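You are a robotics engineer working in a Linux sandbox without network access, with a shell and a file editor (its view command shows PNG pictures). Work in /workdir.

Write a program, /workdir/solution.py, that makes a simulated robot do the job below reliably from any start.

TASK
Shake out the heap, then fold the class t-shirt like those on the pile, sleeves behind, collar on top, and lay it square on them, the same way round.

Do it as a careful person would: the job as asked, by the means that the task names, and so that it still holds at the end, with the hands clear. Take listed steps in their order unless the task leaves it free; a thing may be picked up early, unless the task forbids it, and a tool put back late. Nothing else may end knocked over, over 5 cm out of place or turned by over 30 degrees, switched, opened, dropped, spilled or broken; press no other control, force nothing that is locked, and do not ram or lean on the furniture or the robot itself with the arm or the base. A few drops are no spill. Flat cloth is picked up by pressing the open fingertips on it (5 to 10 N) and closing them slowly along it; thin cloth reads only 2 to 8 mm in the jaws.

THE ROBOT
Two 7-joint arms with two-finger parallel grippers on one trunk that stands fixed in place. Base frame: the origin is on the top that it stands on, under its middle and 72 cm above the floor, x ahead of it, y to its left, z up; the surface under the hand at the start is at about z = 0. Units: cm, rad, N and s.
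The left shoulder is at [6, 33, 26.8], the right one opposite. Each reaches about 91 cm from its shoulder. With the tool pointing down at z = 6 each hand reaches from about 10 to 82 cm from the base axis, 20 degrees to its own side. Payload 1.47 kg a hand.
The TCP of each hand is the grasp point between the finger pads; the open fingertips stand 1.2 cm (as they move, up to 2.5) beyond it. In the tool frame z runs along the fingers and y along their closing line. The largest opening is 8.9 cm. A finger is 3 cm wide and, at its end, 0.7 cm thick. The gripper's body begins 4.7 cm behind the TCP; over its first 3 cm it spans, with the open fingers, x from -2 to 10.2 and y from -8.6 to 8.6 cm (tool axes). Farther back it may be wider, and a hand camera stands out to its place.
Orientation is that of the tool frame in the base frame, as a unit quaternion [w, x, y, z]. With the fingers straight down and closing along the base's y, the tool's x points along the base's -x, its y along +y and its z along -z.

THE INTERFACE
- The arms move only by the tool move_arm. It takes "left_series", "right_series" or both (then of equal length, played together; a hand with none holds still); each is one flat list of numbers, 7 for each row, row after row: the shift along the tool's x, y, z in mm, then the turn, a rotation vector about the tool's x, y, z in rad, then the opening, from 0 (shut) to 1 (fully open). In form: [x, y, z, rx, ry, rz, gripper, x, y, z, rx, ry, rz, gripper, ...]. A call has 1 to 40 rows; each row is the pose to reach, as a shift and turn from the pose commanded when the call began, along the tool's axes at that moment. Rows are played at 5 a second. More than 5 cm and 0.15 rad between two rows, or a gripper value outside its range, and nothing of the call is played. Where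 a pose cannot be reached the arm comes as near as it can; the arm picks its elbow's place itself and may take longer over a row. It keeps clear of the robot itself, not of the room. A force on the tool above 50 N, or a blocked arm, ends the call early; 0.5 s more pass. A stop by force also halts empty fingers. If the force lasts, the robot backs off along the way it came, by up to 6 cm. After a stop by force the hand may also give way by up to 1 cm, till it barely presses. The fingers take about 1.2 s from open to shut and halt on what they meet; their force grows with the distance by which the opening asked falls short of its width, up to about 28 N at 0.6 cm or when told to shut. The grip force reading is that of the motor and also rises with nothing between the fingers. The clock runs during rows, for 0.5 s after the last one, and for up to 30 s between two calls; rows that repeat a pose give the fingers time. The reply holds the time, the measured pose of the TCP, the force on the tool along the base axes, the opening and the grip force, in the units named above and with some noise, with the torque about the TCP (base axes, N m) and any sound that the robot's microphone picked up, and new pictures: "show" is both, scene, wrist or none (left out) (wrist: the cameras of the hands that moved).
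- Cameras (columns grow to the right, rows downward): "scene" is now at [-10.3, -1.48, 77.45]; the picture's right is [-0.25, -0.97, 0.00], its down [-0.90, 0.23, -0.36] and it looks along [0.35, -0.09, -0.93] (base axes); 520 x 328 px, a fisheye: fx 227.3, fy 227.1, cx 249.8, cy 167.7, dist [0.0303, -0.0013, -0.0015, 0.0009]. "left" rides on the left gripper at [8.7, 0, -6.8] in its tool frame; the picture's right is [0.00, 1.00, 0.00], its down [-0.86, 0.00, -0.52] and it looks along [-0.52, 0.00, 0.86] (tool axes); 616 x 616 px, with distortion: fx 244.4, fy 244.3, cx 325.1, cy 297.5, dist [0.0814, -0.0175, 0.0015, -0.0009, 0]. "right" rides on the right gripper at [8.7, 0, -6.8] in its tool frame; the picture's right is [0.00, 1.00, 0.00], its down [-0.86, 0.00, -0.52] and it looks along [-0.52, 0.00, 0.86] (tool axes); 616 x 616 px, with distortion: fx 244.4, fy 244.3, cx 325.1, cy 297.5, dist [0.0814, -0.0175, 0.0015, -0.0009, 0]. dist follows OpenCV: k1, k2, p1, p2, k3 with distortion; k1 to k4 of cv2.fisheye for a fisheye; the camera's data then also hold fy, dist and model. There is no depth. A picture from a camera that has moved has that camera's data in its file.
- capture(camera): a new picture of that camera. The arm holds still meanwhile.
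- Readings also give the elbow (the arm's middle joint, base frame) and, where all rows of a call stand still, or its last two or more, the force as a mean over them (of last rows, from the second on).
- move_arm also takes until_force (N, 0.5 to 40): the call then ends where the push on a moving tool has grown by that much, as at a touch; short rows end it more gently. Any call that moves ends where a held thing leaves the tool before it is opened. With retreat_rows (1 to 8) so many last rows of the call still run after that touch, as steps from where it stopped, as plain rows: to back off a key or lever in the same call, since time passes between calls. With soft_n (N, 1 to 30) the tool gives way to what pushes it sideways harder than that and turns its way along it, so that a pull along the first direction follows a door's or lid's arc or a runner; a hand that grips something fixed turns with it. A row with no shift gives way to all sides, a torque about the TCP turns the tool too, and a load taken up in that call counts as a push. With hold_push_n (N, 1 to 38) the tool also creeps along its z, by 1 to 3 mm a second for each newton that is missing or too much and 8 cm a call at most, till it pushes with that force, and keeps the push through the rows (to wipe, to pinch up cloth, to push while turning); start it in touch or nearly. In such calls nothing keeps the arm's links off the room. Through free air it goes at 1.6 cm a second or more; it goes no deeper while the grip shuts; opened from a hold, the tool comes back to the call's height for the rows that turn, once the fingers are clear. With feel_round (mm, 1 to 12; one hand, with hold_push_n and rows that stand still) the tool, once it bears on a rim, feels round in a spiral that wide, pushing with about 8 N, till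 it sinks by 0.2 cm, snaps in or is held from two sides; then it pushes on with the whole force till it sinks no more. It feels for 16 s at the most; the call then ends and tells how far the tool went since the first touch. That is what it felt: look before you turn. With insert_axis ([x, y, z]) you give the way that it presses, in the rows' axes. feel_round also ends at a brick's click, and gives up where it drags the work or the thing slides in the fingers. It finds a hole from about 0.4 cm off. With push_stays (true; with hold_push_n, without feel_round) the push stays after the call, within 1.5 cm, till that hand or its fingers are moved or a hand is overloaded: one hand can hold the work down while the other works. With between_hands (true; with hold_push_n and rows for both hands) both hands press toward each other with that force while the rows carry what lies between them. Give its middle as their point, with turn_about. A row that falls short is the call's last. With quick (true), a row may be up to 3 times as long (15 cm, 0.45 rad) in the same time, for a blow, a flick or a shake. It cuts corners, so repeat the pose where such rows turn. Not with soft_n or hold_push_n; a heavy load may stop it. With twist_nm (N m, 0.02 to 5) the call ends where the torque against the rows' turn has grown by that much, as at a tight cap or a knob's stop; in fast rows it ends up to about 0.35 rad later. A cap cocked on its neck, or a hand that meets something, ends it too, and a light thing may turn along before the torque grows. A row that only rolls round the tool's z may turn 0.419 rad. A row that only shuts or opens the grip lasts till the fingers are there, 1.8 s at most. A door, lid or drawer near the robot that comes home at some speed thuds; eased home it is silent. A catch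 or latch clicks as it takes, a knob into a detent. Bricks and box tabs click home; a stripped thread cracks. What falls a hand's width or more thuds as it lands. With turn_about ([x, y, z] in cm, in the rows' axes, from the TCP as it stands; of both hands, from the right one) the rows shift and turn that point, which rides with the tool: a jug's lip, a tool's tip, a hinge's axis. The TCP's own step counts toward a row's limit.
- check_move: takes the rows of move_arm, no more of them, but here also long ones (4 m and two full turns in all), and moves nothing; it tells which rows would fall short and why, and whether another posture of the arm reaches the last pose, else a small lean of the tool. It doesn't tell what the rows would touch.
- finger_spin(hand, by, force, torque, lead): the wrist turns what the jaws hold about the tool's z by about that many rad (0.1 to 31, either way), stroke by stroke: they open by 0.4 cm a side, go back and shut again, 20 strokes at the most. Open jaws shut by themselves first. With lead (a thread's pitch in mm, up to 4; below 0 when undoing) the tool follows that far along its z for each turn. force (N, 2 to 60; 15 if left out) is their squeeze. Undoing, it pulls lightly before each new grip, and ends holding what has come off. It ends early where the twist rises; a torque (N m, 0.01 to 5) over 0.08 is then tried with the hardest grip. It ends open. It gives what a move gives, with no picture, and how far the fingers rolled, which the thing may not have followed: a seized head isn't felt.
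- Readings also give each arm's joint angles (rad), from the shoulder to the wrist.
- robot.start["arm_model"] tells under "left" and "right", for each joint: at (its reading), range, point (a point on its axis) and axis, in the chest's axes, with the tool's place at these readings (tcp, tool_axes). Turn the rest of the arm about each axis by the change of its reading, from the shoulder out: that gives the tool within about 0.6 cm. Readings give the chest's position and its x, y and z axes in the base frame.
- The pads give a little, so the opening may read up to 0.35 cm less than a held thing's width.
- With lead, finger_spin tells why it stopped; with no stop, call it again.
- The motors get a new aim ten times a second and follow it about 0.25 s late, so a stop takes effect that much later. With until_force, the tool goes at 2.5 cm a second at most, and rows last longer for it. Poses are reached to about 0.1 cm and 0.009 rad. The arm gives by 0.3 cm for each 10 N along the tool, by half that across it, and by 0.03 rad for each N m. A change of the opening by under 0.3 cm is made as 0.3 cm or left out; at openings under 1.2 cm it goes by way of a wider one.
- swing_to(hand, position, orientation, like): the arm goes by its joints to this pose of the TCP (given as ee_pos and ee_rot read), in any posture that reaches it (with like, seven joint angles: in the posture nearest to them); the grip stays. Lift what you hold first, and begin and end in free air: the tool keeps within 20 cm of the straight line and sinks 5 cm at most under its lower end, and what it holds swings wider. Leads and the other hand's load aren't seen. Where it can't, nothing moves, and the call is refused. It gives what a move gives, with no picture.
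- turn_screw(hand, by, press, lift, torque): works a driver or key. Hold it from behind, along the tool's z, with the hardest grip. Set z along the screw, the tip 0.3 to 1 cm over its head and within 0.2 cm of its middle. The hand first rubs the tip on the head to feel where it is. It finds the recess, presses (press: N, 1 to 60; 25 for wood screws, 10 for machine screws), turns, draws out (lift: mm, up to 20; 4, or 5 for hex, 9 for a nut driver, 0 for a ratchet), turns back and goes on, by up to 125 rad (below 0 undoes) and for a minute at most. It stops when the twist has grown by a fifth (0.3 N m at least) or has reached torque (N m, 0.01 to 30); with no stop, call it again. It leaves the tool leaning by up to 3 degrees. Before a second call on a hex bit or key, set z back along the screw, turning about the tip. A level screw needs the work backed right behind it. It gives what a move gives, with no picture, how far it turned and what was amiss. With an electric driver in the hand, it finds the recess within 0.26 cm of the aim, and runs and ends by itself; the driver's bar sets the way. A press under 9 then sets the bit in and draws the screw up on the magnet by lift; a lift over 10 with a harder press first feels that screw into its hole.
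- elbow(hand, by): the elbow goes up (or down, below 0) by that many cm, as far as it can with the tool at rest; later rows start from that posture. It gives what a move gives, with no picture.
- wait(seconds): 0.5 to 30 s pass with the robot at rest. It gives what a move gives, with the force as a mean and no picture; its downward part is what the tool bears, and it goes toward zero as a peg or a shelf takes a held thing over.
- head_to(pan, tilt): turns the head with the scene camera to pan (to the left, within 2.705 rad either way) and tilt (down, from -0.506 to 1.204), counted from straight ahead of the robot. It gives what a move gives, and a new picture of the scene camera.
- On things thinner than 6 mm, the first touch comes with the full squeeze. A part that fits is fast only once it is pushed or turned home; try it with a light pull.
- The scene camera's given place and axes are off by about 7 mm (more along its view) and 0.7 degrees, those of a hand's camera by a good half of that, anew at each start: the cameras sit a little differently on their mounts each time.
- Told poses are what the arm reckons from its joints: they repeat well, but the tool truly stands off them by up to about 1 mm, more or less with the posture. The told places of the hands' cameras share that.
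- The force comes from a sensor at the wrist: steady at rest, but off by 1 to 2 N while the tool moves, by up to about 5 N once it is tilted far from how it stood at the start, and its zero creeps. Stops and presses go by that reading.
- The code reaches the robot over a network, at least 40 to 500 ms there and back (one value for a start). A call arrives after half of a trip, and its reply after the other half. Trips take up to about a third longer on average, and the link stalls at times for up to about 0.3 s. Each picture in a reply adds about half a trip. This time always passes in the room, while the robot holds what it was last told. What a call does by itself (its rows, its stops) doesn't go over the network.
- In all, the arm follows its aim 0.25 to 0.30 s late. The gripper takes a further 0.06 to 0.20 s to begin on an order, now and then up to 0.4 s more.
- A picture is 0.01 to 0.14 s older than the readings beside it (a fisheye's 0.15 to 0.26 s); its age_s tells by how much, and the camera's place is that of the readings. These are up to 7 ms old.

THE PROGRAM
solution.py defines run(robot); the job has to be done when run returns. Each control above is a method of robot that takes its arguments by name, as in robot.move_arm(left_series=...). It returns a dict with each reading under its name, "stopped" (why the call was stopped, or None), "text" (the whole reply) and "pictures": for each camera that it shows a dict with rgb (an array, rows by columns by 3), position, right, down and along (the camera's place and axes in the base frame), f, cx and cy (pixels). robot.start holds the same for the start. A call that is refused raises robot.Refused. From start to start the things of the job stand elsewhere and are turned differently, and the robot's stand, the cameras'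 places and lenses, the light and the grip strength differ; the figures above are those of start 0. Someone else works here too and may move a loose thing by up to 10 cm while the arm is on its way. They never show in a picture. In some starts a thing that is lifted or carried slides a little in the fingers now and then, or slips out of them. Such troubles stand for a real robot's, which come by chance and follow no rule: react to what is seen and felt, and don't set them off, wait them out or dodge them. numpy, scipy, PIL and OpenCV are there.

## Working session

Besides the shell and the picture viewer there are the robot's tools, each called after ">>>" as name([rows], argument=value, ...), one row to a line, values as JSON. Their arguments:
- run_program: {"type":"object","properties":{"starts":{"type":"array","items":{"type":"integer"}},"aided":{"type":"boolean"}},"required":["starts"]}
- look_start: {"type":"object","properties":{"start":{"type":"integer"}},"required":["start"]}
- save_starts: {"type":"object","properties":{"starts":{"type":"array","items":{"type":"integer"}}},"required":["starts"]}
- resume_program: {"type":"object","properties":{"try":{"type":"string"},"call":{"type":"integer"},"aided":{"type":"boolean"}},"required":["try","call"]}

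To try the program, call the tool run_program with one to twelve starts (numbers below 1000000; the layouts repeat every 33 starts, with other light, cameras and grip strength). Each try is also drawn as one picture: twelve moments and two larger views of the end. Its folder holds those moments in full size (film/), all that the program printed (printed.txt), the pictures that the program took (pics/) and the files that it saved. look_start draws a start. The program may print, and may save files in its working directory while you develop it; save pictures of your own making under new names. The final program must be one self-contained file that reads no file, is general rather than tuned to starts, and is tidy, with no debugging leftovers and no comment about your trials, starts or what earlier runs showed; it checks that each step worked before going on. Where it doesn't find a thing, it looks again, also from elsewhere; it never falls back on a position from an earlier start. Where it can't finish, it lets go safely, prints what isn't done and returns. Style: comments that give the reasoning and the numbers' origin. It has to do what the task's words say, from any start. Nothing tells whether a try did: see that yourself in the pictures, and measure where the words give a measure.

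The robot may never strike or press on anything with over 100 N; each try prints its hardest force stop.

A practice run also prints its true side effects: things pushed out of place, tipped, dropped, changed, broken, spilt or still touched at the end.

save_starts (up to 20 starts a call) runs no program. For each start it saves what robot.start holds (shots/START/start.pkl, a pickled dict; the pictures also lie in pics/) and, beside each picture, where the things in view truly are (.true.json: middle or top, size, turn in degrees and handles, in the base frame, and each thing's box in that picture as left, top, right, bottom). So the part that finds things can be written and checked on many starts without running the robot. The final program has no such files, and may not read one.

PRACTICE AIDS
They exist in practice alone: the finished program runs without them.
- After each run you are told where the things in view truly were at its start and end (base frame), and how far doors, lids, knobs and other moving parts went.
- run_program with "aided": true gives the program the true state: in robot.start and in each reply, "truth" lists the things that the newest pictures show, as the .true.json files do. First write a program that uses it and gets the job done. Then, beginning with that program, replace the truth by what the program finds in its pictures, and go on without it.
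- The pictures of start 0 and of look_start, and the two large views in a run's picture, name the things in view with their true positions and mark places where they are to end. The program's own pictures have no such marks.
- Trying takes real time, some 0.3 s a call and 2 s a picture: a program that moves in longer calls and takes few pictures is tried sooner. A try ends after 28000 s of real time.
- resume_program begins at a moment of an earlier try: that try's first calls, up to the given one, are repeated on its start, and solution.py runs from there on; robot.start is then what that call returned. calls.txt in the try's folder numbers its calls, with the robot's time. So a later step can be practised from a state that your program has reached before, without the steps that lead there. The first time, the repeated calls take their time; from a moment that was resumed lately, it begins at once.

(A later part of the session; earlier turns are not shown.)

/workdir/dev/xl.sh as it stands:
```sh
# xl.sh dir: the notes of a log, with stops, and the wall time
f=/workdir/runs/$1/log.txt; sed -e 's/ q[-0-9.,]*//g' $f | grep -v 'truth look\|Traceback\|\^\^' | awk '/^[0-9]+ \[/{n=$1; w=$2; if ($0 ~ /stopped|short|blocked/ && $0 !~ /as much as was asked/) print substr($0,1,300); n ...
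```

View /workdir/v/a.jpg

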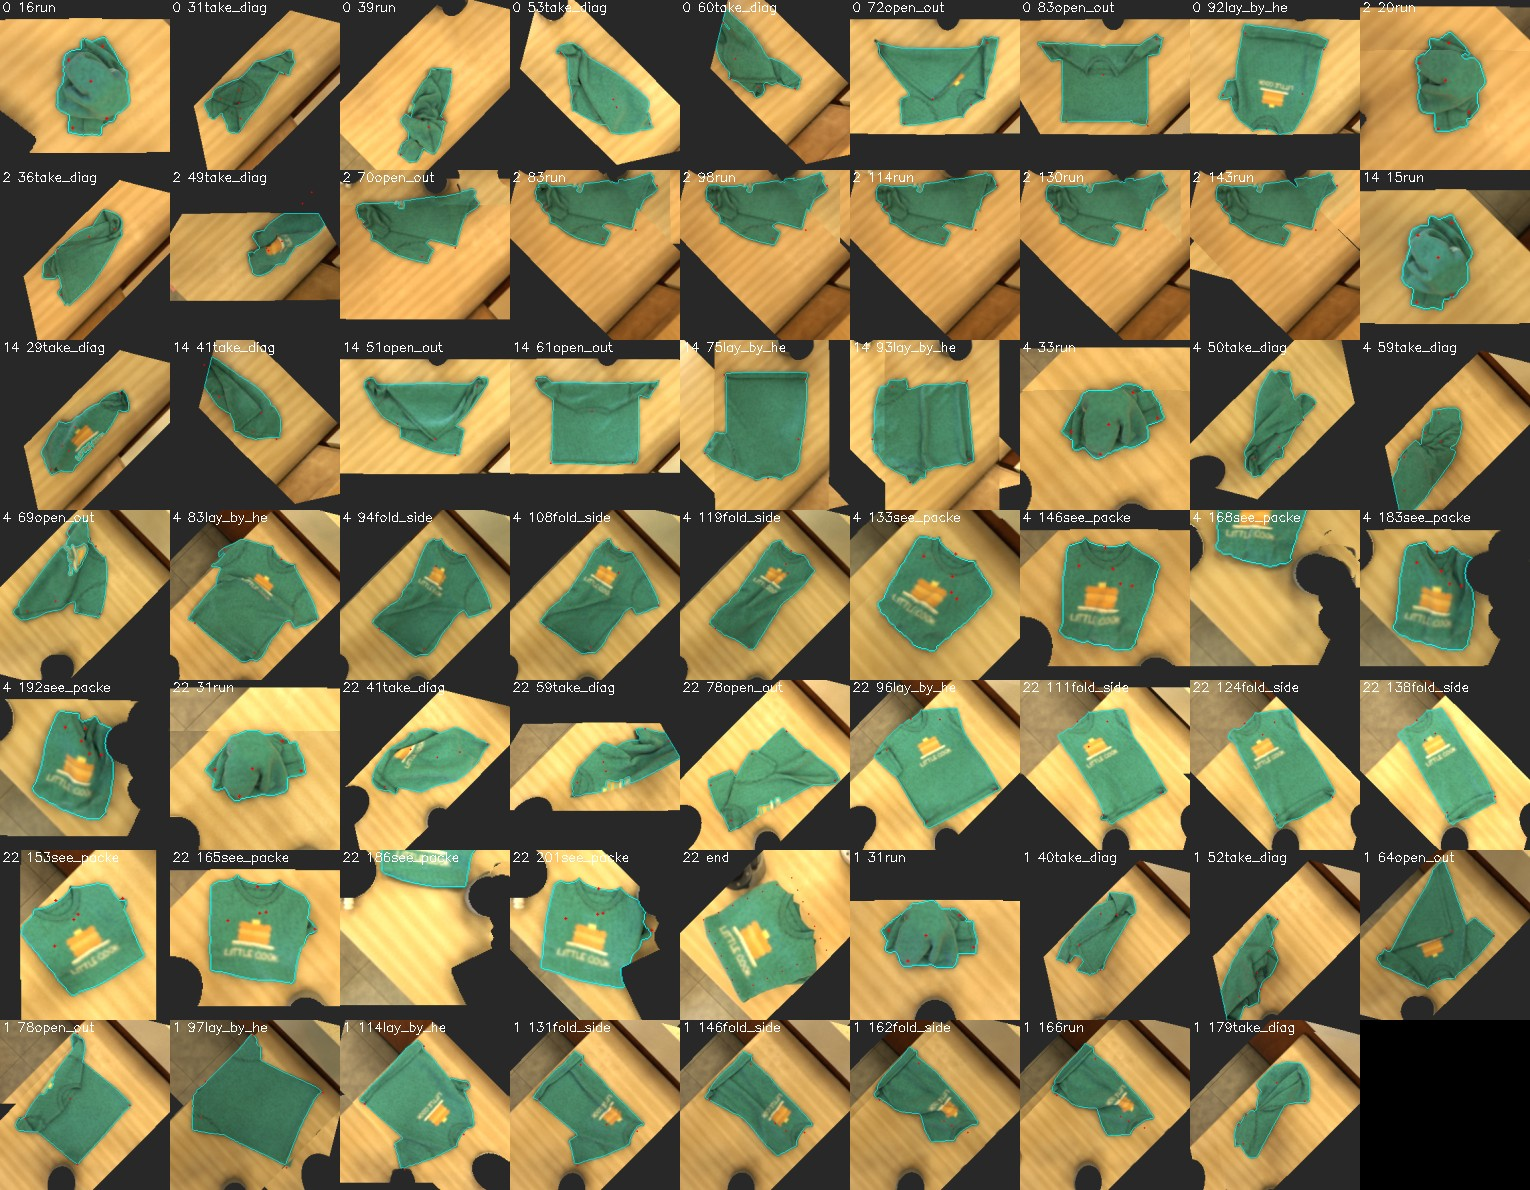

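```bash
cd /workdir; sed -e 's/ q[-0-9.,]*//g; s/ c=[0-9]*//; s/,-*0\.0,-*0\.0 / /g; s/follow<travel/tr/; s/straighten</s</' runs/022_start22/log.txt | cut -c1-175 | awk 'NR>1' | head -250 | awk '{ if ($3 ~ /^t=/) {$2=""} print }' | sed 's/L -16.[0-9],2[45].[0-9],43.[0-9],-2.8 w[0-9.]* F-*[0-9]*/Lp/; s/L 29.5,37.[0-9],43.0,0.2 w[0-9.]* F-*[0-9]*/Lp/; s/R 29.5,-37.[0-9],43.0,-0.2 w[0-9.]* F-*[0-9]*/Rp/; s/R -16.[0-9],-2[45].[0-9],43.[0-9],2.8 w[0-9.]* F-*[0-9]*/Rp/' | sed -n '1,62p;150,250p'
```

```text
2  t=6.8] look_round<survey Lp R 29.6,-37.7,43.0,-0.2 w3.01 F0
3  t=9.6] look_round<survey Lp R 29.6,-37.7,43.0,-0.2 w3.01 F-0
4  t=12.3] look_round<survey Lp R 29.6,-37.7,43.0,-0.2 w3.01 F-0
5  t=15.0] tr L 27.1,19.3,30.7,0.1 w2.95 F0 Rp
6  t=16.2] s<follow L 27.1,19.3,30.7,0.1 w2.95 F0 R 29.6,-37.7,43.0,-0.2 w3.01 F0
7  t=17.5] tr L 22.2,13.1,26.0,-0.0 w2.95 F0 R 29.6,-37.7,43.0,-0.2 w3.01 F-0
9  t=19.0] s<follow L 22.2,13.1,26.0,-0.0 w2.95 F-0 Rp
10  t=20.4] tr L 22.1,22.0,25.9,0.0 w2.95 F-0 R 29.6,-37.7,43.0,-0.2 w3.01 F-0
12  t=23.8] tr L 22.7,26.4,32.9,0.1 w2.95 F0 R 21.5,-24.0,39.2,-0.2 w3.01 F-0
13  t=25.1] s<follow L 22.8,26.5,32.9,0.1 w2.95 F0 R 21.5,-24.0,39.2,-0.1 w3.01 F0
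14  t=26.6] tr L 23.9,31.4,37.9,0.1 w2.95 F-0 R 7.5,-15.0,34.2,-0.1 w3.01 F0
15  t=28.3] s<follow L 24.0,31.3,37.9,0.1 w2.95 F0 R 7.5,-15.0,34.2,-0.1 w3.01 F-0
16  t=29.5] s<follow L 24.0,31.3,37.9,0.1 w2.95 F0 R 7.5,-15.0,34.2,-0.1 w3.01 F0
17  t=32.0] tr Lp R -22.5,-9.5,25.8,-0.0 w3.01 F-0
19  t=34.1] s<follow Lp R -22.5,-9.4,25.9,-0.0 w3.01 F-0
20  t=35.4] tr Lp R -22.6,-18.5,26.0,-0.0 w3.01 F0
pile -21.1,-6.2 -64.5 21.9,18.0,5.4 5.0 0.6
final 1: 17.5,-22.5 54 -0.5 -1: 46.1,13.9 -153 -2.8
22  t=45.0] run<run Lp R -22.6,-18.5,26.0,-0.0 w3.01 F-0
23  t=46.4] s<follow Lp R -22.6,-18.4,26.0,-0.0 w3.01 F-0
24  t=47.7] s<follow Lp R -22.6,-18.5,25.9,-0.0 w3.01 F-0
25  t=49.8] tr L 24.7,20.1,31.0,0.1 w2.95 F-0 R -19.2,-22.5,36.2,1.7 w3.01 F-0
26  t=51.0] s<follow L 24.7,20.1,31.0,0.1 w2.95 F-0 R -19.1,-22.5,36.2,1.7 w3.01 F-0
27  t=52.7] tr L 15.1,13.2,23.0,-0.0 w2.95 F0 Rp
29  t=54.8] s<follow L 15.1,13.1,23.0,-0.0 w2.95 F0 Rp
30  t=56.3] tr L 25.2,13.6,23.0,-0.0 w2.95 F-0 Rp
   truth look own [[17.8, 16.8, 0.1], [24.4, 13.7, 0.1], [23.9, 2.1, 0.1], [24.1, 22.5, 0.1]] neck [30.8, 6.8, 0.5] open 0.2 top 11.1 corners [[23.9, 25.3, 0.3], [18.8, 22.7, 
32  t=59.2] tr L 23.8,21.9,0.5,-0.0 w4.09 F2 Rp
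33  t=62.5] pinch<take_corner L 24.0,21.7,0.3,-0.0 w0.59 F7 Rp
34  t=67.3] tr L 28.2,-11.8,48.6,1.2,0.1,-0.2 w0.52 F-1 Rp
35  t=70.0] shake<draw_out L 28.2,-11.8,48.6,1.2,0.1,-0.2 w0.52 F-1 Rp
36  t=74.9] draw_out<take_diagonal L 14.1,19.0,1.9,1.2,-0.0,0.1 w0.52 F0 Rp
37  t=76.0] s<let_go L 14.1,19.0,1.9,1.2,-0.0,0.1 w0.52 F-0 Rp
38  t=77.3] let_go<take_diagonal L 14.4,18.1,9.8,1.2,-0.0,0.1 w3.04 F0 Rp
39  t=78.6] s<follow L 14.4,18.1,9.8,1.2,-0.0,0.1 w3.04 F-0 Rp
40  t=80.4] tr L 18.3,3.5,23.1,0.8 w3.04 F-0 Rp
   truth look own [[23.2, 0.9, 1.4], [28.1, -18.1, 1.2], [25.2, -7.6, 0.1], [12.1, 20.7, 0.4]] neck [26.2, 10.9, 0.1] open 0.48 top 4.4 corners [[18.6, 23.8, 1.4], [10.4, 21.7
42  t=83.4] tr L 29.1,15.6,30.7,0.6 w3.04 F-0 R -3.7,-9.8,34.4,3.0 w3.01 F-0
43  t=84.8] s<follow L 29.1,15.6,30.7,0.6 w3.04 F-0 R -3.7,-9.8,34.4,3.0 w3.01 F0
44  t=86.1] s<follow L 29.1,15.6,30.7,0.6 w3.04 F-0 R -3.7,-9.8,34.4,3.0 w3.01 F-0
45  t=87.9] tr L 31.7,30.0,38.3,0.3 w3.04 F-0 R 17.1,-9.0,26.1,3.2 w3.01 F0
46  t=89.3] s<follow L 31.6,30.0,38.3,0.3 w3.04 F-0 R 17.0,-9.0,26.1,3.2 w3.01 F-0
47  t=90.6] s<follow L 31.7,30.0,38.4,0.3 w3.04 F-0 R 17.0,-9.0,26.1,3.2 w3.01 F-0
48  t=93.9] tr L 29.5,37.9,42.9,0.2 w3.04 F-0 R 27.6,-16.7,0.4,3.4 w3.01 F-0
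49  t=95.1] s<touch_down L 29.5,37.9,42.9,0.2 w3.04 F-0 R 27.6,-16.7,0.3,3.4 w3.01 F-0
50  t=97.8] pinch<take_corner L 29.5,37.9,42.9,0.2 w3.04 F-0 R 27.8,-16.6,-0.0,3.4 w0.32 F9
51  t=99.3] s<follow L 29.5,37.9,42.9,0.2 w3.04 F-0 R 27.8,-16.6,-0.0,3.4 w0.32 F6
52  t=105.9] tr L 29.5,37.9,42.9,0.2 w3.04 F-0 R 24.0,13.4,48.6,-1.3,0.0,0.2 w0.29 F-1
53  t=108.0] shake<draw_out L 29.5,37.9,42.9,0.2 w3.04 F-0 R 24.0,13.4,48.7,-1.3,0.0,0.2 w0.29 F-1
54  t=111.3] draw_out<take_diagonal L 29.5,37.9,42.9,0.2 w3.04 F-0 R 33.7,-17.1,12.0,-1.3,0.1,-0.2 w0.29 F-0
55  t=112.7] s<follow L 29.5,37.9,42.9,0.2 w3.04 F-0 R 33.7,-17.0,12.1,-1.3,0.1,-0.2 w0.29 F-0
56  t=114.7] tr L 26.8,16.5,28.0,0.0 w3.04 F-0 R 33.7,-17.0,12.1,-1.3,0.1,-0.2 w0.29 F-0
57  t=115.7] s<follow L 26.8,16.5,28.0,0.0 w3.04 F-0 R 33.7,-17.0,12.1,-1.3,0.1,-0.2 w0.29 F-0
58  t=117.1] tr L 21.8,10.6,23.0,0.0 w3.04 F-0 R 33.7,-17.0,12.1,-1.3,0.1,-0.2 w0.29 F-0
   truth look own [[38.4, -8.3, 1.1], [33.8, -17.1, 12.5], [25.9, 7.5, 1.9], [22.4, 6.4, 0.1]] neck [18.1, 17.3, 1.8] open 0.35 top 14.5 corners [[23.7, 17.2, 1.6], [13.2, 19.
60  t=118.8] s<follow L 21.8,10.6,23.0,0.0 w3.04 F-0 R 33.7,-17.0,12.1,-1.3,0.1,-0.2 w0.29 F0
61  t=122.6] tr L 14.6,17.7,0.4,-1.5,-0.0,0.1 w3.04 F0 R 33.7,-17.0,12.1,-1.3,0.1,-0.2 w0.29 F-0
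62  t=124.2] s<touch_down L 14.6,17.6,0.4,-1.5,-0.0,0.1 w3.04 F0 R 33.7,-17.0,12.0,-1.3,0.1,-0.2 w0.29 F0
63  t=127.1] pinch<take_corner L 14.7,17.5,0.0,-1.5,-0.0,0.1 w0.29 F6 R 33.7,-17.0,12.1,-1.3,0.1,-0.2 w0.29 F-0
64  t=128.2] s<spread L 14.7,17.5,0.0,-1.5,-0.0,0.1 w0.29 F5 R 33.7,-17.0,12.1,-1.3,0.1,-0.2 w0.29 F0
65  t=133.2] spread<open_out L 31.8,21.0,39.7,-1.1 w0.29 F-1 R 45.7,-10.1,40.0,0.4 w0.29 F-0
66  t=135.1] s<stretch L 31.8,20.9,39.7,-1.1 w0.29 F-1 R 45.7,-10.1,39.9,0.4 w0.29 F-0
146  t=314.3] tuck_under<fold_in_half L 38.5,18.2,18.5,2.1 w0.68 F-1 R 46.2,4.7,18.7,-1.0 w0.65 F-1
147  t=318.4] tuck_under<fold_in_half L 21.4,7.7,1.1,1.8 w0.68 F2 R 29.1,-5.3,0.9,-1.0,0.3,0.2 w0.65 F1
148  t=321.1] let_go<tuck_under L 21.4,7.8,9.0,1.8 w5.0 F0 R 27.1,-6.5,8.4,-1.0,0.3,0.2 w5.0 F-1
149  t=322.4] s<follow L 21.4,7.9,8.9,1.8 w5.0 F-0 R 27.1,-6.5,8.5,-1.0,0.3,0.2 w5.0 F-0
150  t=324.8] tr L 29.7,4.2,18.8,1.6 w3.6 F-0 R 32.5,-27.7,32.8,-0.4,0.1,0.1 w3.56 F-0
151  t=325.9] s<follow L 29.7,4.3,18.8,1.6 w3.6 F-0 R 32.5,-27.7,32.7,-0.5,0.1,0.0 w3.56 F-1
152  t=328.0] tr L 33.7,3.2,22.9,1.6 w2.88 F-0 Rp
   truth look own [[31.1, 13.4, 2.2], [42.3, -2.7, 0.5], [38.4, 8.0, 0.4], [37.2, 8.9, 0.5]] neck [41.8, 13.1, 0.2] open 0.33 top 3.9 corners [[34.3, 21.5, 0.3], [19.8, 9.5, 1
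   packet 33,6 -147 LW 23.3,22.6 w 20.0,21.4,23.0,23.1,23.2 out 0.1,1.5 fill 0.91 pr 1.0,-0.6 rough 5,11
   FAULT ["is not of the pile's size"]
PACKET
154  t=331.2] run<run L 33.7,3.2,22.9,1.6 w2.88 F-0 Rp
   station -9.0,15.0 156
155  t=333.1] s<follow L 33.7,3.2,22.9,1.6 w2.88 F-0 Rp
156  t=336.6] tr L 34.5,30.3,37.3,0.6 w2.88 F-0 R 37.2,-9.4,18.7,0.3 w5.89 F-0
157  t=338.0] s<follow L 34.5,30.3,37.3,0.6 w2.88 F-0 R 37.3,-9.4,18.7,0.3 w5.89 F-0
158  t=340.2] tr L 29.5,37.8,42.9,0.2 w2.88 F-0 R 30.4,4.8,0.9,0.6 w6.97 F-0
159  t=342.1] slide<push L 29.5,37.8,42.9,0.2 w2.88 F-0 R 30.5,4.8,0.2,0.6 w6.97 F2
160  t=343.6] slide<push L 29.5,37.8,42.9,0.2 w2.88 F-0 R 25.8,7.4,0.0,0.3 w7.0 F2
161  t=345.2] slide<push L 29.5,37.8,42.9,0.2 w2.88 F-0 R 21.1,10.1,0.0,0.1 w7.0 F3
162  t=346.8] slide<push L 29.5,37.8,42.9,0.2 w2.88 F-0 R 16.5,12.9,-0.1,-0.2 w7.0 F3
163  t=348.9] let_go<slide L 29.5,37.8,42.9,0.2 w2.88 F-0 R 16.5,13.0,7.7,-0.2 w6.97 F-0
164  t=350.8] tr L 29.5,37.8,42.9,0.2 w2.88 F-0 R 16.6,12.3,23.0,-0.0 w3.01 F-1
   truth look own [[22.8, 18.7, 2.2], [20.9, -1.8, 0.7], [25.0, 9.8, 0.4], [24.6, 11.2, 0.5]] neck [30.8, 11.7, 0.2] open 0.35 top 3.9 corners [[30.3, 22.9, 0.5], [11.0, 22.8,
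   packet 21,12 173 LW 23.6,23.3 w 20.2,21.2,24.2,23.3,23.6 out 0.3,1.9 fill 0.90 pr 1.2,-0.9 rough 5,11
   FAULT ["is not of the pile's size"]
   room push l 1 0.3 lean0 0.00
166  t=352.7] s<follow L 29.5,37.8,42.9,0.2 w2.88 F-0 R 16.6,12.3,23.0,-0.0 w3.01 F-0
167  t=355.2] tr L 27.1,21.3,23.9,0.0 w5.24 F0 R 36.1,-17.5,34.4,-0.1 w3.01 F-1
168  t=357.4] tr L 17.9,11.9,9.1,-0.1 w7.0 F0 Rp
169  t=358.5] s<follow L 18.0,11.9,9.1,-0.1 w7.0 F0 Rp
170  t=359.7] s<follow L 18.0,11.9,9.1,-0.1 w7.0 F0 Rp
171  t=361.0] tr L 17.9,11.9,0.9,-0.1 w7.0 F-0 Rp
172  t=362.8] slide<push L 17.9,11.9,0.2,-0.1 w7.0 F1 Rp
173  t=364.7] slide<push L 12.1,13.8,-0.0,-0.2 w7.0 F3 Rp left hand out of reach, approached as far as the arm can: row 6 (row 6: the arm w
174  t=365.6] slide<push L 12.1,13.8,-0.0,-0.2 w7.0 F3 Rp left hand out of reach, approached as far as the arm can: row 1 (row 1: the arm w
175  t=366.6] slide<push L 12.1,13.8,-0.0,-0.2 w7.0 F3 Rp left hand out of reach, approached as far as the arm can: row 1 (row 1: the arm w
176  t=367.9] let_go<slide L 12.3,13.9,7.8,-0.2 w7.0 F0 Rp
177  t=369.1] s<follow L 12.3,13.8,7.8,-0.2 w7.0 F0 Rp
178  t=371.8] tr L -3.8,11.2,32.0,-0.1 w4.36 F-0 Rp
179  t=373.4] s<follow L -3.7,11.2,32.0,-0.1 w4.36 F-0 Rp
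180  t=375.2] tr L -12.0,15.0,23.0,-0.0 w2.95 F0 Rp
182  t=377.0] s<follow L -12.0,15.0,23.0,-0.0 w2.95 F-0 Rp
183  t=378.5] tr L -2.0,15.5,23.0,-0.0 w2.95 F-0 Rp
185  t=380.7] tr L 8.4,11.7,23.0,0.0 w2.95 F-0 Rp
   truth look own [[17.4, 20.5, 2.2], [15.2, 0.0, 0.8], [19.5, 11.7, 0.4], [19.1, 13.1, 0.5]] neck [25.3, 13.4, 0.2] open 0.35 top 3.9 corners [[25.0, 24.6, 0.5], [5.6, 24.9, 
   packet 15,14 163 LW 24.0,22.9 w 20.8,21.4,23.2,25.8,23.3 out 0.3,1.7 fill 0.89 pr 0.7,-1.6 rough 5,12
   FAULT ["is not of the pile's size"]
   room push l 1 -0.0 lean0 0.01
187  t=382.8] s<follow L 8.4,11.7,23.0,0.0 w2.95 F-0 Rp
188  t=384.8] tr L 11.7,14.5,0.9,-0.3 w7.0 F0 Rp
189  t=385.8] s<touch_down L 11.7,14.5,0.9,-0.3 w7.0 F-0 Rp
190  t=387.5] slide<push L 11.8,14.5,0.2,-0.3 w7.0 F1 Rp
191  t=388.6] s<slide L 11.8,14.5,0.2,-0.3 w7.0 F1 Rp
192  t=390.3] slide<push L 7.8,14.2,-0.0,-0.2 w7.0 F1 Rp
193  t=391.4] s<slide L 7.8,14.3,-0.0,-0.2 w7.0 F1 Rp
194  t=393.4] slide<push L -0.9,15.7,-0.1,-0.2 w7.04 F3 Rp
195  t=394.5] s<slide L -0.9,15.7,-0.1,-0.2 w7.04 F3 Rp
196  t=396.8] slide<push L -11.8,16.3,-0.2,-0.4 w7.07 F5 Rp
197  t=398.1] s<let_go L -11.8,16.3,-0.1,-0.4 w7.04 F4 Rp
198  t=399.4] let_go<slide L -11.8,16.2,7.7,-0.4 w7.0 F-0 Rp
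199  t=400.6] s<follow L -11.8,16.1,7.7,-0.4 w7.0 F-0 Rp
200  t=402.3] tr L -11.2,17.2,23.1,-0.8 w3.01 F-0 Rp
   truth look own [[-5.2, 21.9, 2.2], [-8.0, 1.7, 1.0], [-3.9, 13.0, 0.3], [-4.2, 14.3, 0.5]] neck [1.9, 14.1, 0.2] open 0.34 top 4.0 corners [[2.9, 24.6, 1.0], [-16.6, 27.4, 
   packet -8,15 161 LW 23.7,22.0 w 20.5,21.2,23.1,25.1,22.7 out 0.2,2.2 fill 0.91 pr 1.5,-0.6 rough 5,12
   FAULT ["is not of the pile's size", 'has cloth sticking out']
STATION
   room lift_onto_pile lr 33 0.9 lean0 0.12
202  t=405.2] s<follow L -11.2,17.2,23.0,-0.8 w3.01 F-0 Rp
203  t=406.4] s<follow L -11.2,17.2,23.0,-0.8 w3.01 F-0 Rp
204  t=408.7] tr L -9.1,23.1,29.0,-1.2 w3.6 F-0 R 19.9,-21.5,37.7,1.5 w3.73 F-0
205  t=411.2] tr L -10.5,25.9,29.0,-1.6 w4.48 F-0 R 5.9,-14.9,32.4,3.2 w4.52 F-0
206  t=415.1] tr L -14.4,26.7,9.0,-1.9 w4.88 F0 R -20.8,9.4,8.9,4.4,0.2,0.2 w4.84 F-0
207  t=416.4] s<follow L -14.4,26.7,9.0,-1.9 w4.88 F0 R -20.8,9.5,9.0,4.4,0.2,0.2 w4.84 F-0
208  t=417.9] tr L -14.5,26.7,0.9,-1.9 w4.88 F0 R -20.1,9.9,0.9,4.4,0.0,0.1 w4.84 F0
209  t=419.1] s<touch_down L -14.5,26.7,0.9,-1.9 w4.88 F0 R -20.1,10.0,0.9,4.4,0.1,0.1 w4.84 F-0
210  t=423.2] pinch<lift_onto_pile L -14.7,26.7,0.5,-1.9 w0.76 F6 R -20.1,10.3,0.4,4.4,0.0,0.1 w0.72 F7
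   held 0.76,0.72
211  t=426.4] lift_onto_pile<run L -14.2,26.6,20.7,-1.9 w0.72 F-0 R -20.0,10.0,20.7,4.4,0.1,0.2 w0.72 F-1
212  t=427.4] s<lift_onto_pile L -14.3,26.6,20.7,-1.9 w0.72 F-0 R -20.1,10.0,20.7,4.4,0.1,0.2 w0.72 F-1
213  t=432.9] lift_onto_pile<run L -8.0,-13.1,29.7,-2.7,0.5,-0.6 w0.72 F-0 R -23.9,-20.8,29.7,3.6,0.3,-0.5 w0.68 F0
214  t=433.9] s<lift_onto_pile L -8.0,-13.1,29.7,-2.7,0.5,-0.6 w0.72 F-1 R -23.9,-20.7,29.6,3.6,0.3,-0.5 w0.68 F-0
215  t=435.2] s<lift_onto_pile L -8.0,-13.1,29.7,-2.7,0.5,-0.6 w0.72 F-1 R -23.9,-20.7,29.6,3.6,0.3,-0.5 w0.68 F0
216  t=440.1] lift_onto_pile<run L -17.1,6.0,7.4,-2.7,0.2,-0.3 w0.68 F-0 R -33.0,-1.6,7.5,3.6,0.2,-0.3 w0.68 F0
217  t=441.5] s<let_go L -17.1,6.0,7.5,-2.7,0.2,-0.3 w0.68 F-0 R -33.0,-1.6,7.5,3.6,0.1,-0.3 w0.68 F0
218  t=443.0] s<let_go L -17.1,6.0,7.5,-2.7,0.2,-0.3 w0.68 F-0 R -33.0,-1.6,7.5,3.6,0.2,-0.3 w0.68 F0
219  t=444.9] let_go<lift_onto_pile L -18.4,8.5,15.0,-2.7,0.1,-0.3 w5.0 F0 R -34.2,0.9,15.0,3.6,0.2,-0.3 w4.97 F-1
220  t=446.2] s<follow L -18.4,8.5,14.9,-2.7,0.1,-0.3 w5.0 F-0 R -34.2,0.9,15.0,3.6,0.2,-0.3 w4.97 F-0
221  t=447.4] s<follow L -18.3,8.5,14.9,-2.7,0.1,-0.3 w5.0 F-0 R -34.2,0.9,15.0,3.6,0.2,-0.3 w4.97 F-0
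222  t=451.7] tr Lp R -17.6,-5.6,26.3,3.9 w3.01 F-0 right hand out of reach, approached as far as the arm can: row 18 (row 18: the arm woul
223  t=453.1] s<follow Lp R -17.6,-5.6,26.2,3.9 w3.01 F-0
224  t=457.2] s<follow Lp R -17.5,-5.6,26.2,3.9 w3.01 F-0
225  t=458.6] s<follow Lp R -17.6,-5.6,26.2,3.9 w3.01 F-1
226  t=459.5] tr Lp R -18.9,-4.1,26.0,3.9 w3.01 F-0
   truth end own [[-14.5, -4.5, 8.0], [-31.1, -17.4, 4.8], [-21.7, -12.5, 6.6], [-18.8, -10.0, 7.9]] neck [-15.5, -13.5, 6.4] open 0.33 top 9.6 corners [[-17.5, 7.6, 8.5], [-3
END corners -11.0,9.2,-11.3,-11.1,5.2,-14.5,6.8,11.9 neck 8.9,1.9 top 9.6
```

```bash
which gcc cc g++ clang tcc as ld rustc go; python3 -c "import numba" ; python3 -c "import mujoco"; python3 -c "import cffi"; pip list 2>/dev/null | head -40; cd /workdir; grep -B1 -A0 'packet' runs/022_start4/log.txt | grep 'truth' | cut -c1-150; python3 - <<'E'
import re,glob,collections
W=collections.defaultdict(lambda:[0,0,0])
for f in glob.glob('/workdir/runs/022*/log.txt'):
    pw=pt=0
    for l in open(f):
        m=re.match(r'\d+ \[(\d+) t=([\d.]+) c=\d+\] (\S+)',l)
        if m:
            w,t,k=int(m[1]),float(m[2]),m[3].split('<')[0]; x=W[k]; x[0]+=1; x[1]+=t-pt; x[2]+=w-pw; pw,pt=w,t
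for k,v in sorted(W.items(),key=lambda x:-x[1][2]): print(k,v[0],round(v[1]),v[2])
E
```

```text
   truth look own [[49.7, -3.7, 0.2], [39.8, -11.4, 0.2], [45.1, -10.5, 0.1], [41.3, -10.2, 0.6]] neck [50.4, -11.2, 0.2] open 0.31 top 4.4 corners [[
   truth look own [[26.4, 18.5, 0.2], [21.6, 6.1, 0.1], [25.6, 10.4, 0.2], [22.2, 8.8, 0.6]] neck [30.6, 12.2, 0.2] open 0.32 top 4.2 corners [[30.5, 
   truth look own [[21.0, 19.6, 0.2], [16.3, 7.2, 0.1], [20.2, 11.6, 0.2], [16.9, 9.9, 0.6]] neck [25.2, 13.4, 0.2] open 0.32 top 4.1 corners [[25.0, 
   truth look own [[2.5, 16.3, 0.3], [-3.0, 5.7, 0.1], [0.5, 10.5, 0.4], [-2.5, 8.4, 0.6]] neck [5.0, 11.5, 0.4] open 0.27 top 4.2 corners [[6.2, 18.7
   truth look own [[3.9, 14.2, 0.6], [-2.6, 5.8, 0.2], [0.5, 10.5, 0.4], [-2.3, 8.5, 0.7]] neck [3.7, 9.4, 0.8] open 0.25 top 4.7 corners [[7.6, 15.8,
pinch 85 484 6170
follow 502 1218 5236
straighten 470 637 2950
spread 42 189 2427
shake 62 147 2028
lay_by_hem 31 140 1639
draw_out 27 101 1248
let_go 72 132 1189
stretch 42 76 857
tuck_under 22 72 752
slide 32 55 362
run 14 137 350
look_round 36 91 225
lift_onto_pile 3 14 108
survey 12 48 85which: no gcc in (/usr/local/sbin:/usr/local/bin:/usr/sbin:/usr/bin:/sbin:/bin)
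which: no cc in (/usr/local/sbin:/usr/local/bin:/usr/sbin:/usr/bin:/sbin:/bin)
which: no g++ in (/usr/local/sbin:/usr/local/bin:/usr/sbin:/usr/bin:/sbin:/bin)
which: no clang in (/usr/local/sbin:/usr/local/bin:/usr/sbin:/usr/bin:/sbin:/bin)
which: no tcc in (/usr/local/sbin:/usr/local/bin:/usr/sbin:/usr/bin:/sbin:/bin)
which: no as in (/usr/local/sbin:/usr/local/bin:/usr/sbin:/usr/bin:/sbin:/bin)
which: no ld in (/usr/local/sbin:/usr/local/bin:/usr/sbin:/usr/bin:/sbin:/bin)
which: no rustc in (/usr/local/sbin:/usr/local/bin:/usr/sbin:/usr/bin:/sbin:/bin)
which: no go in (/usr/local/sbin:/usr/local/bin:/usr/sbin:/usr/bin:/sbin:/bin)
Traceback (most recent call last):
  File "<string>", line 1, in <module>
    import numba
ModuleNotFoundError: No module named 'numba'
Traceback (most recent call last):
  File "<string>", line 1, in <module>
    import cffi
ModuleNotFoundError: No module named 'cffi'
```

```bash
cd /workdir; grep 'truth look' runs/022_start22/log.txt | sed -n '5,9p' | cut -c15-330; grep 'truth look' runs/022_start13/log.txt | tail -1 | cut -c15-330;  grep 'truth look' runs/022_start4/log.txt | sed -n '5,9p' | cut -c15-200; python3 - <<'E'
import cv2,glob,numpy as np
fs=[glob.glob(f'/workdir/runs/022_start{s}/v*_{k}*.png')[0] for s,k in ((13,110),(22,96),(22,138),(22,165),(4,83),(4,108),(4,119),(4,146),(1,114),(1,131),(1,146),(1,162))]
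ims=[cv2.resize(cv2.imread(f),(390,390),interpolation=cv2.INTER_CUBIC) for f in fs]
cv2.imwrite('/workdir/v/a.jpg',np.vstack([np.hstack(ims[i:i+4]) for i in (0,4,8)]),[1,92])
E
```

```text
own [[6.6, 7.8, 1.1], [18.9, -17.9, 2.1], [45.2, 2.6, 0.4], [33.6, 22.8, 1.8]] neck [45.4, 13.6, 0.0] open 0.82 top 2.5 corners [[31.8, 27.0, 1.1], [4.8, 6.8, 1.7], [19.7, -20.1, 1.5], [49.4, -3.0, 0.3]]
own [[9.7, 4.8, 1.3], [17.8, -17.0, 1.9], [45.0, 3.2, 0.2], [35.3, 10.4, 0.1]] neck [44.8, 14.5, -0.3] open 0.66 top 3.2 corners [[39.4, 21.9, 1.1], [7.7, 5.0, 0.8], [18.9, -19.2, 1.5], [49.4, -2.4, 0.4]]
own [[9.7, 3.5, 0.6], [16.4, -17.6, 1.5], [44.6, 4.3, 0.2], [39.8, 8.6, 0.2]] neck [44.1, 15.4, -0.3] open 0.67 top 3.2 corners [[39.2, 21.6, 0.7], [5.7, 2.1, 2.9], [16.5, -17.9, 0.3], [49.2, -1.1, 0.4]]
own [[10.0, 2.8, 0.6], [16.1, -15.0, 0.2], [37.3, 11.4, 0.6], [39.8, 7.3, 0.1]] neck [44.8, 14.4, 0.0] open 0.55 top 3.2 corners [[38.9, 21.5, 0.1], [6.1, 0.5, 2.4], [13.8, -15.6, 1.6], [48.8, 4.9, 2.0]]
own [[31.1, 13.4, 2.2], [42.3, -2.7, 0.5], [38.4, 8.0, 0.4], [37.2, 8.9, 0.5]] neck [41.8, 13.1, 0.2] open 0.33 top 3.9 corners [[34.3, 21.5, 0.3], [19.8, 9.5, 1.6], [29.0, -7.8, 1.9], [46.2, 2.2, 0.5]]
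own [[28.8, -29.2, 0.1], [13.9, -1.5, 0.1], [37.6, 20.5, 1.0], [56.5, -10.8, 0.3]] neck [55.3, 4.5, -0.4] open 0.89 top 2.8 corners [[37.6, 20.5, 1.0], [13.2, -1.2, 0.9], [28.8, -29.2, 0.1], [60.0, -14.3, 1.2]]
own [[26.1, 19.2, 0.2], [15.0, -3.2, 0.7], [27.6, -26.5, 0.8], [53.7, 8.2, -6.5]] neck [49.9, -13.4, 0.2] open 0.86 top 2.6 corners [[56.9, 1.5, 0.1], [27.4, 20.6, 1.2], [11.6, -2.8, 0.1
own [[22.4, 14.7, 0.4], [14.9, -2.0, 0.5], [30.1, -26.9, 0.6], [45.8, -6.5, 0.1]] neck [51.8, -12.8, 0.2] open 0.69 top 3.9 corners [[55.5, -6.0, 1.3], [24.3, 17.2, 1.2], [11.5, -2.2, 0.
own [[23.1, 15.7, 0.5], [15.9, -1.1, 0.5], [31.3, -26.5, 0.3], [43.7, -11.6, 0.1]] neck [52.3, -11.8, 0.6] open 0.67 top 3.3 corners [[56.2, -8.7, 0.4], [24.8, 18.0, 1.2], [12.5, -1.3, 0
own [[23.0, 15.9, 0.5], [15.7, 3.4, 0.9], [47.3, -10.6, 0.7], [43.6, -11.5, 0.1]] neck [52.1, -12.8, 0.2] open 0.49 top 3.2 corners [[56.1, -9.4, 0.4], [24.5, 17.7, 1.6], [14.9, 1.1, 0.3
own [[49.7, -3.7, 0.2], [39.8, -11.4, 0.2], [45.1, -10.5, 0.1], [41.3, -10.2, 0.6]] neck [50.4, -11.2, 0.2] open 0.31 top 4.4 corners [[54.4, -3.6, 0.9], [38.3, 6.6, 2.8], [27.2, -6.9, 1
```

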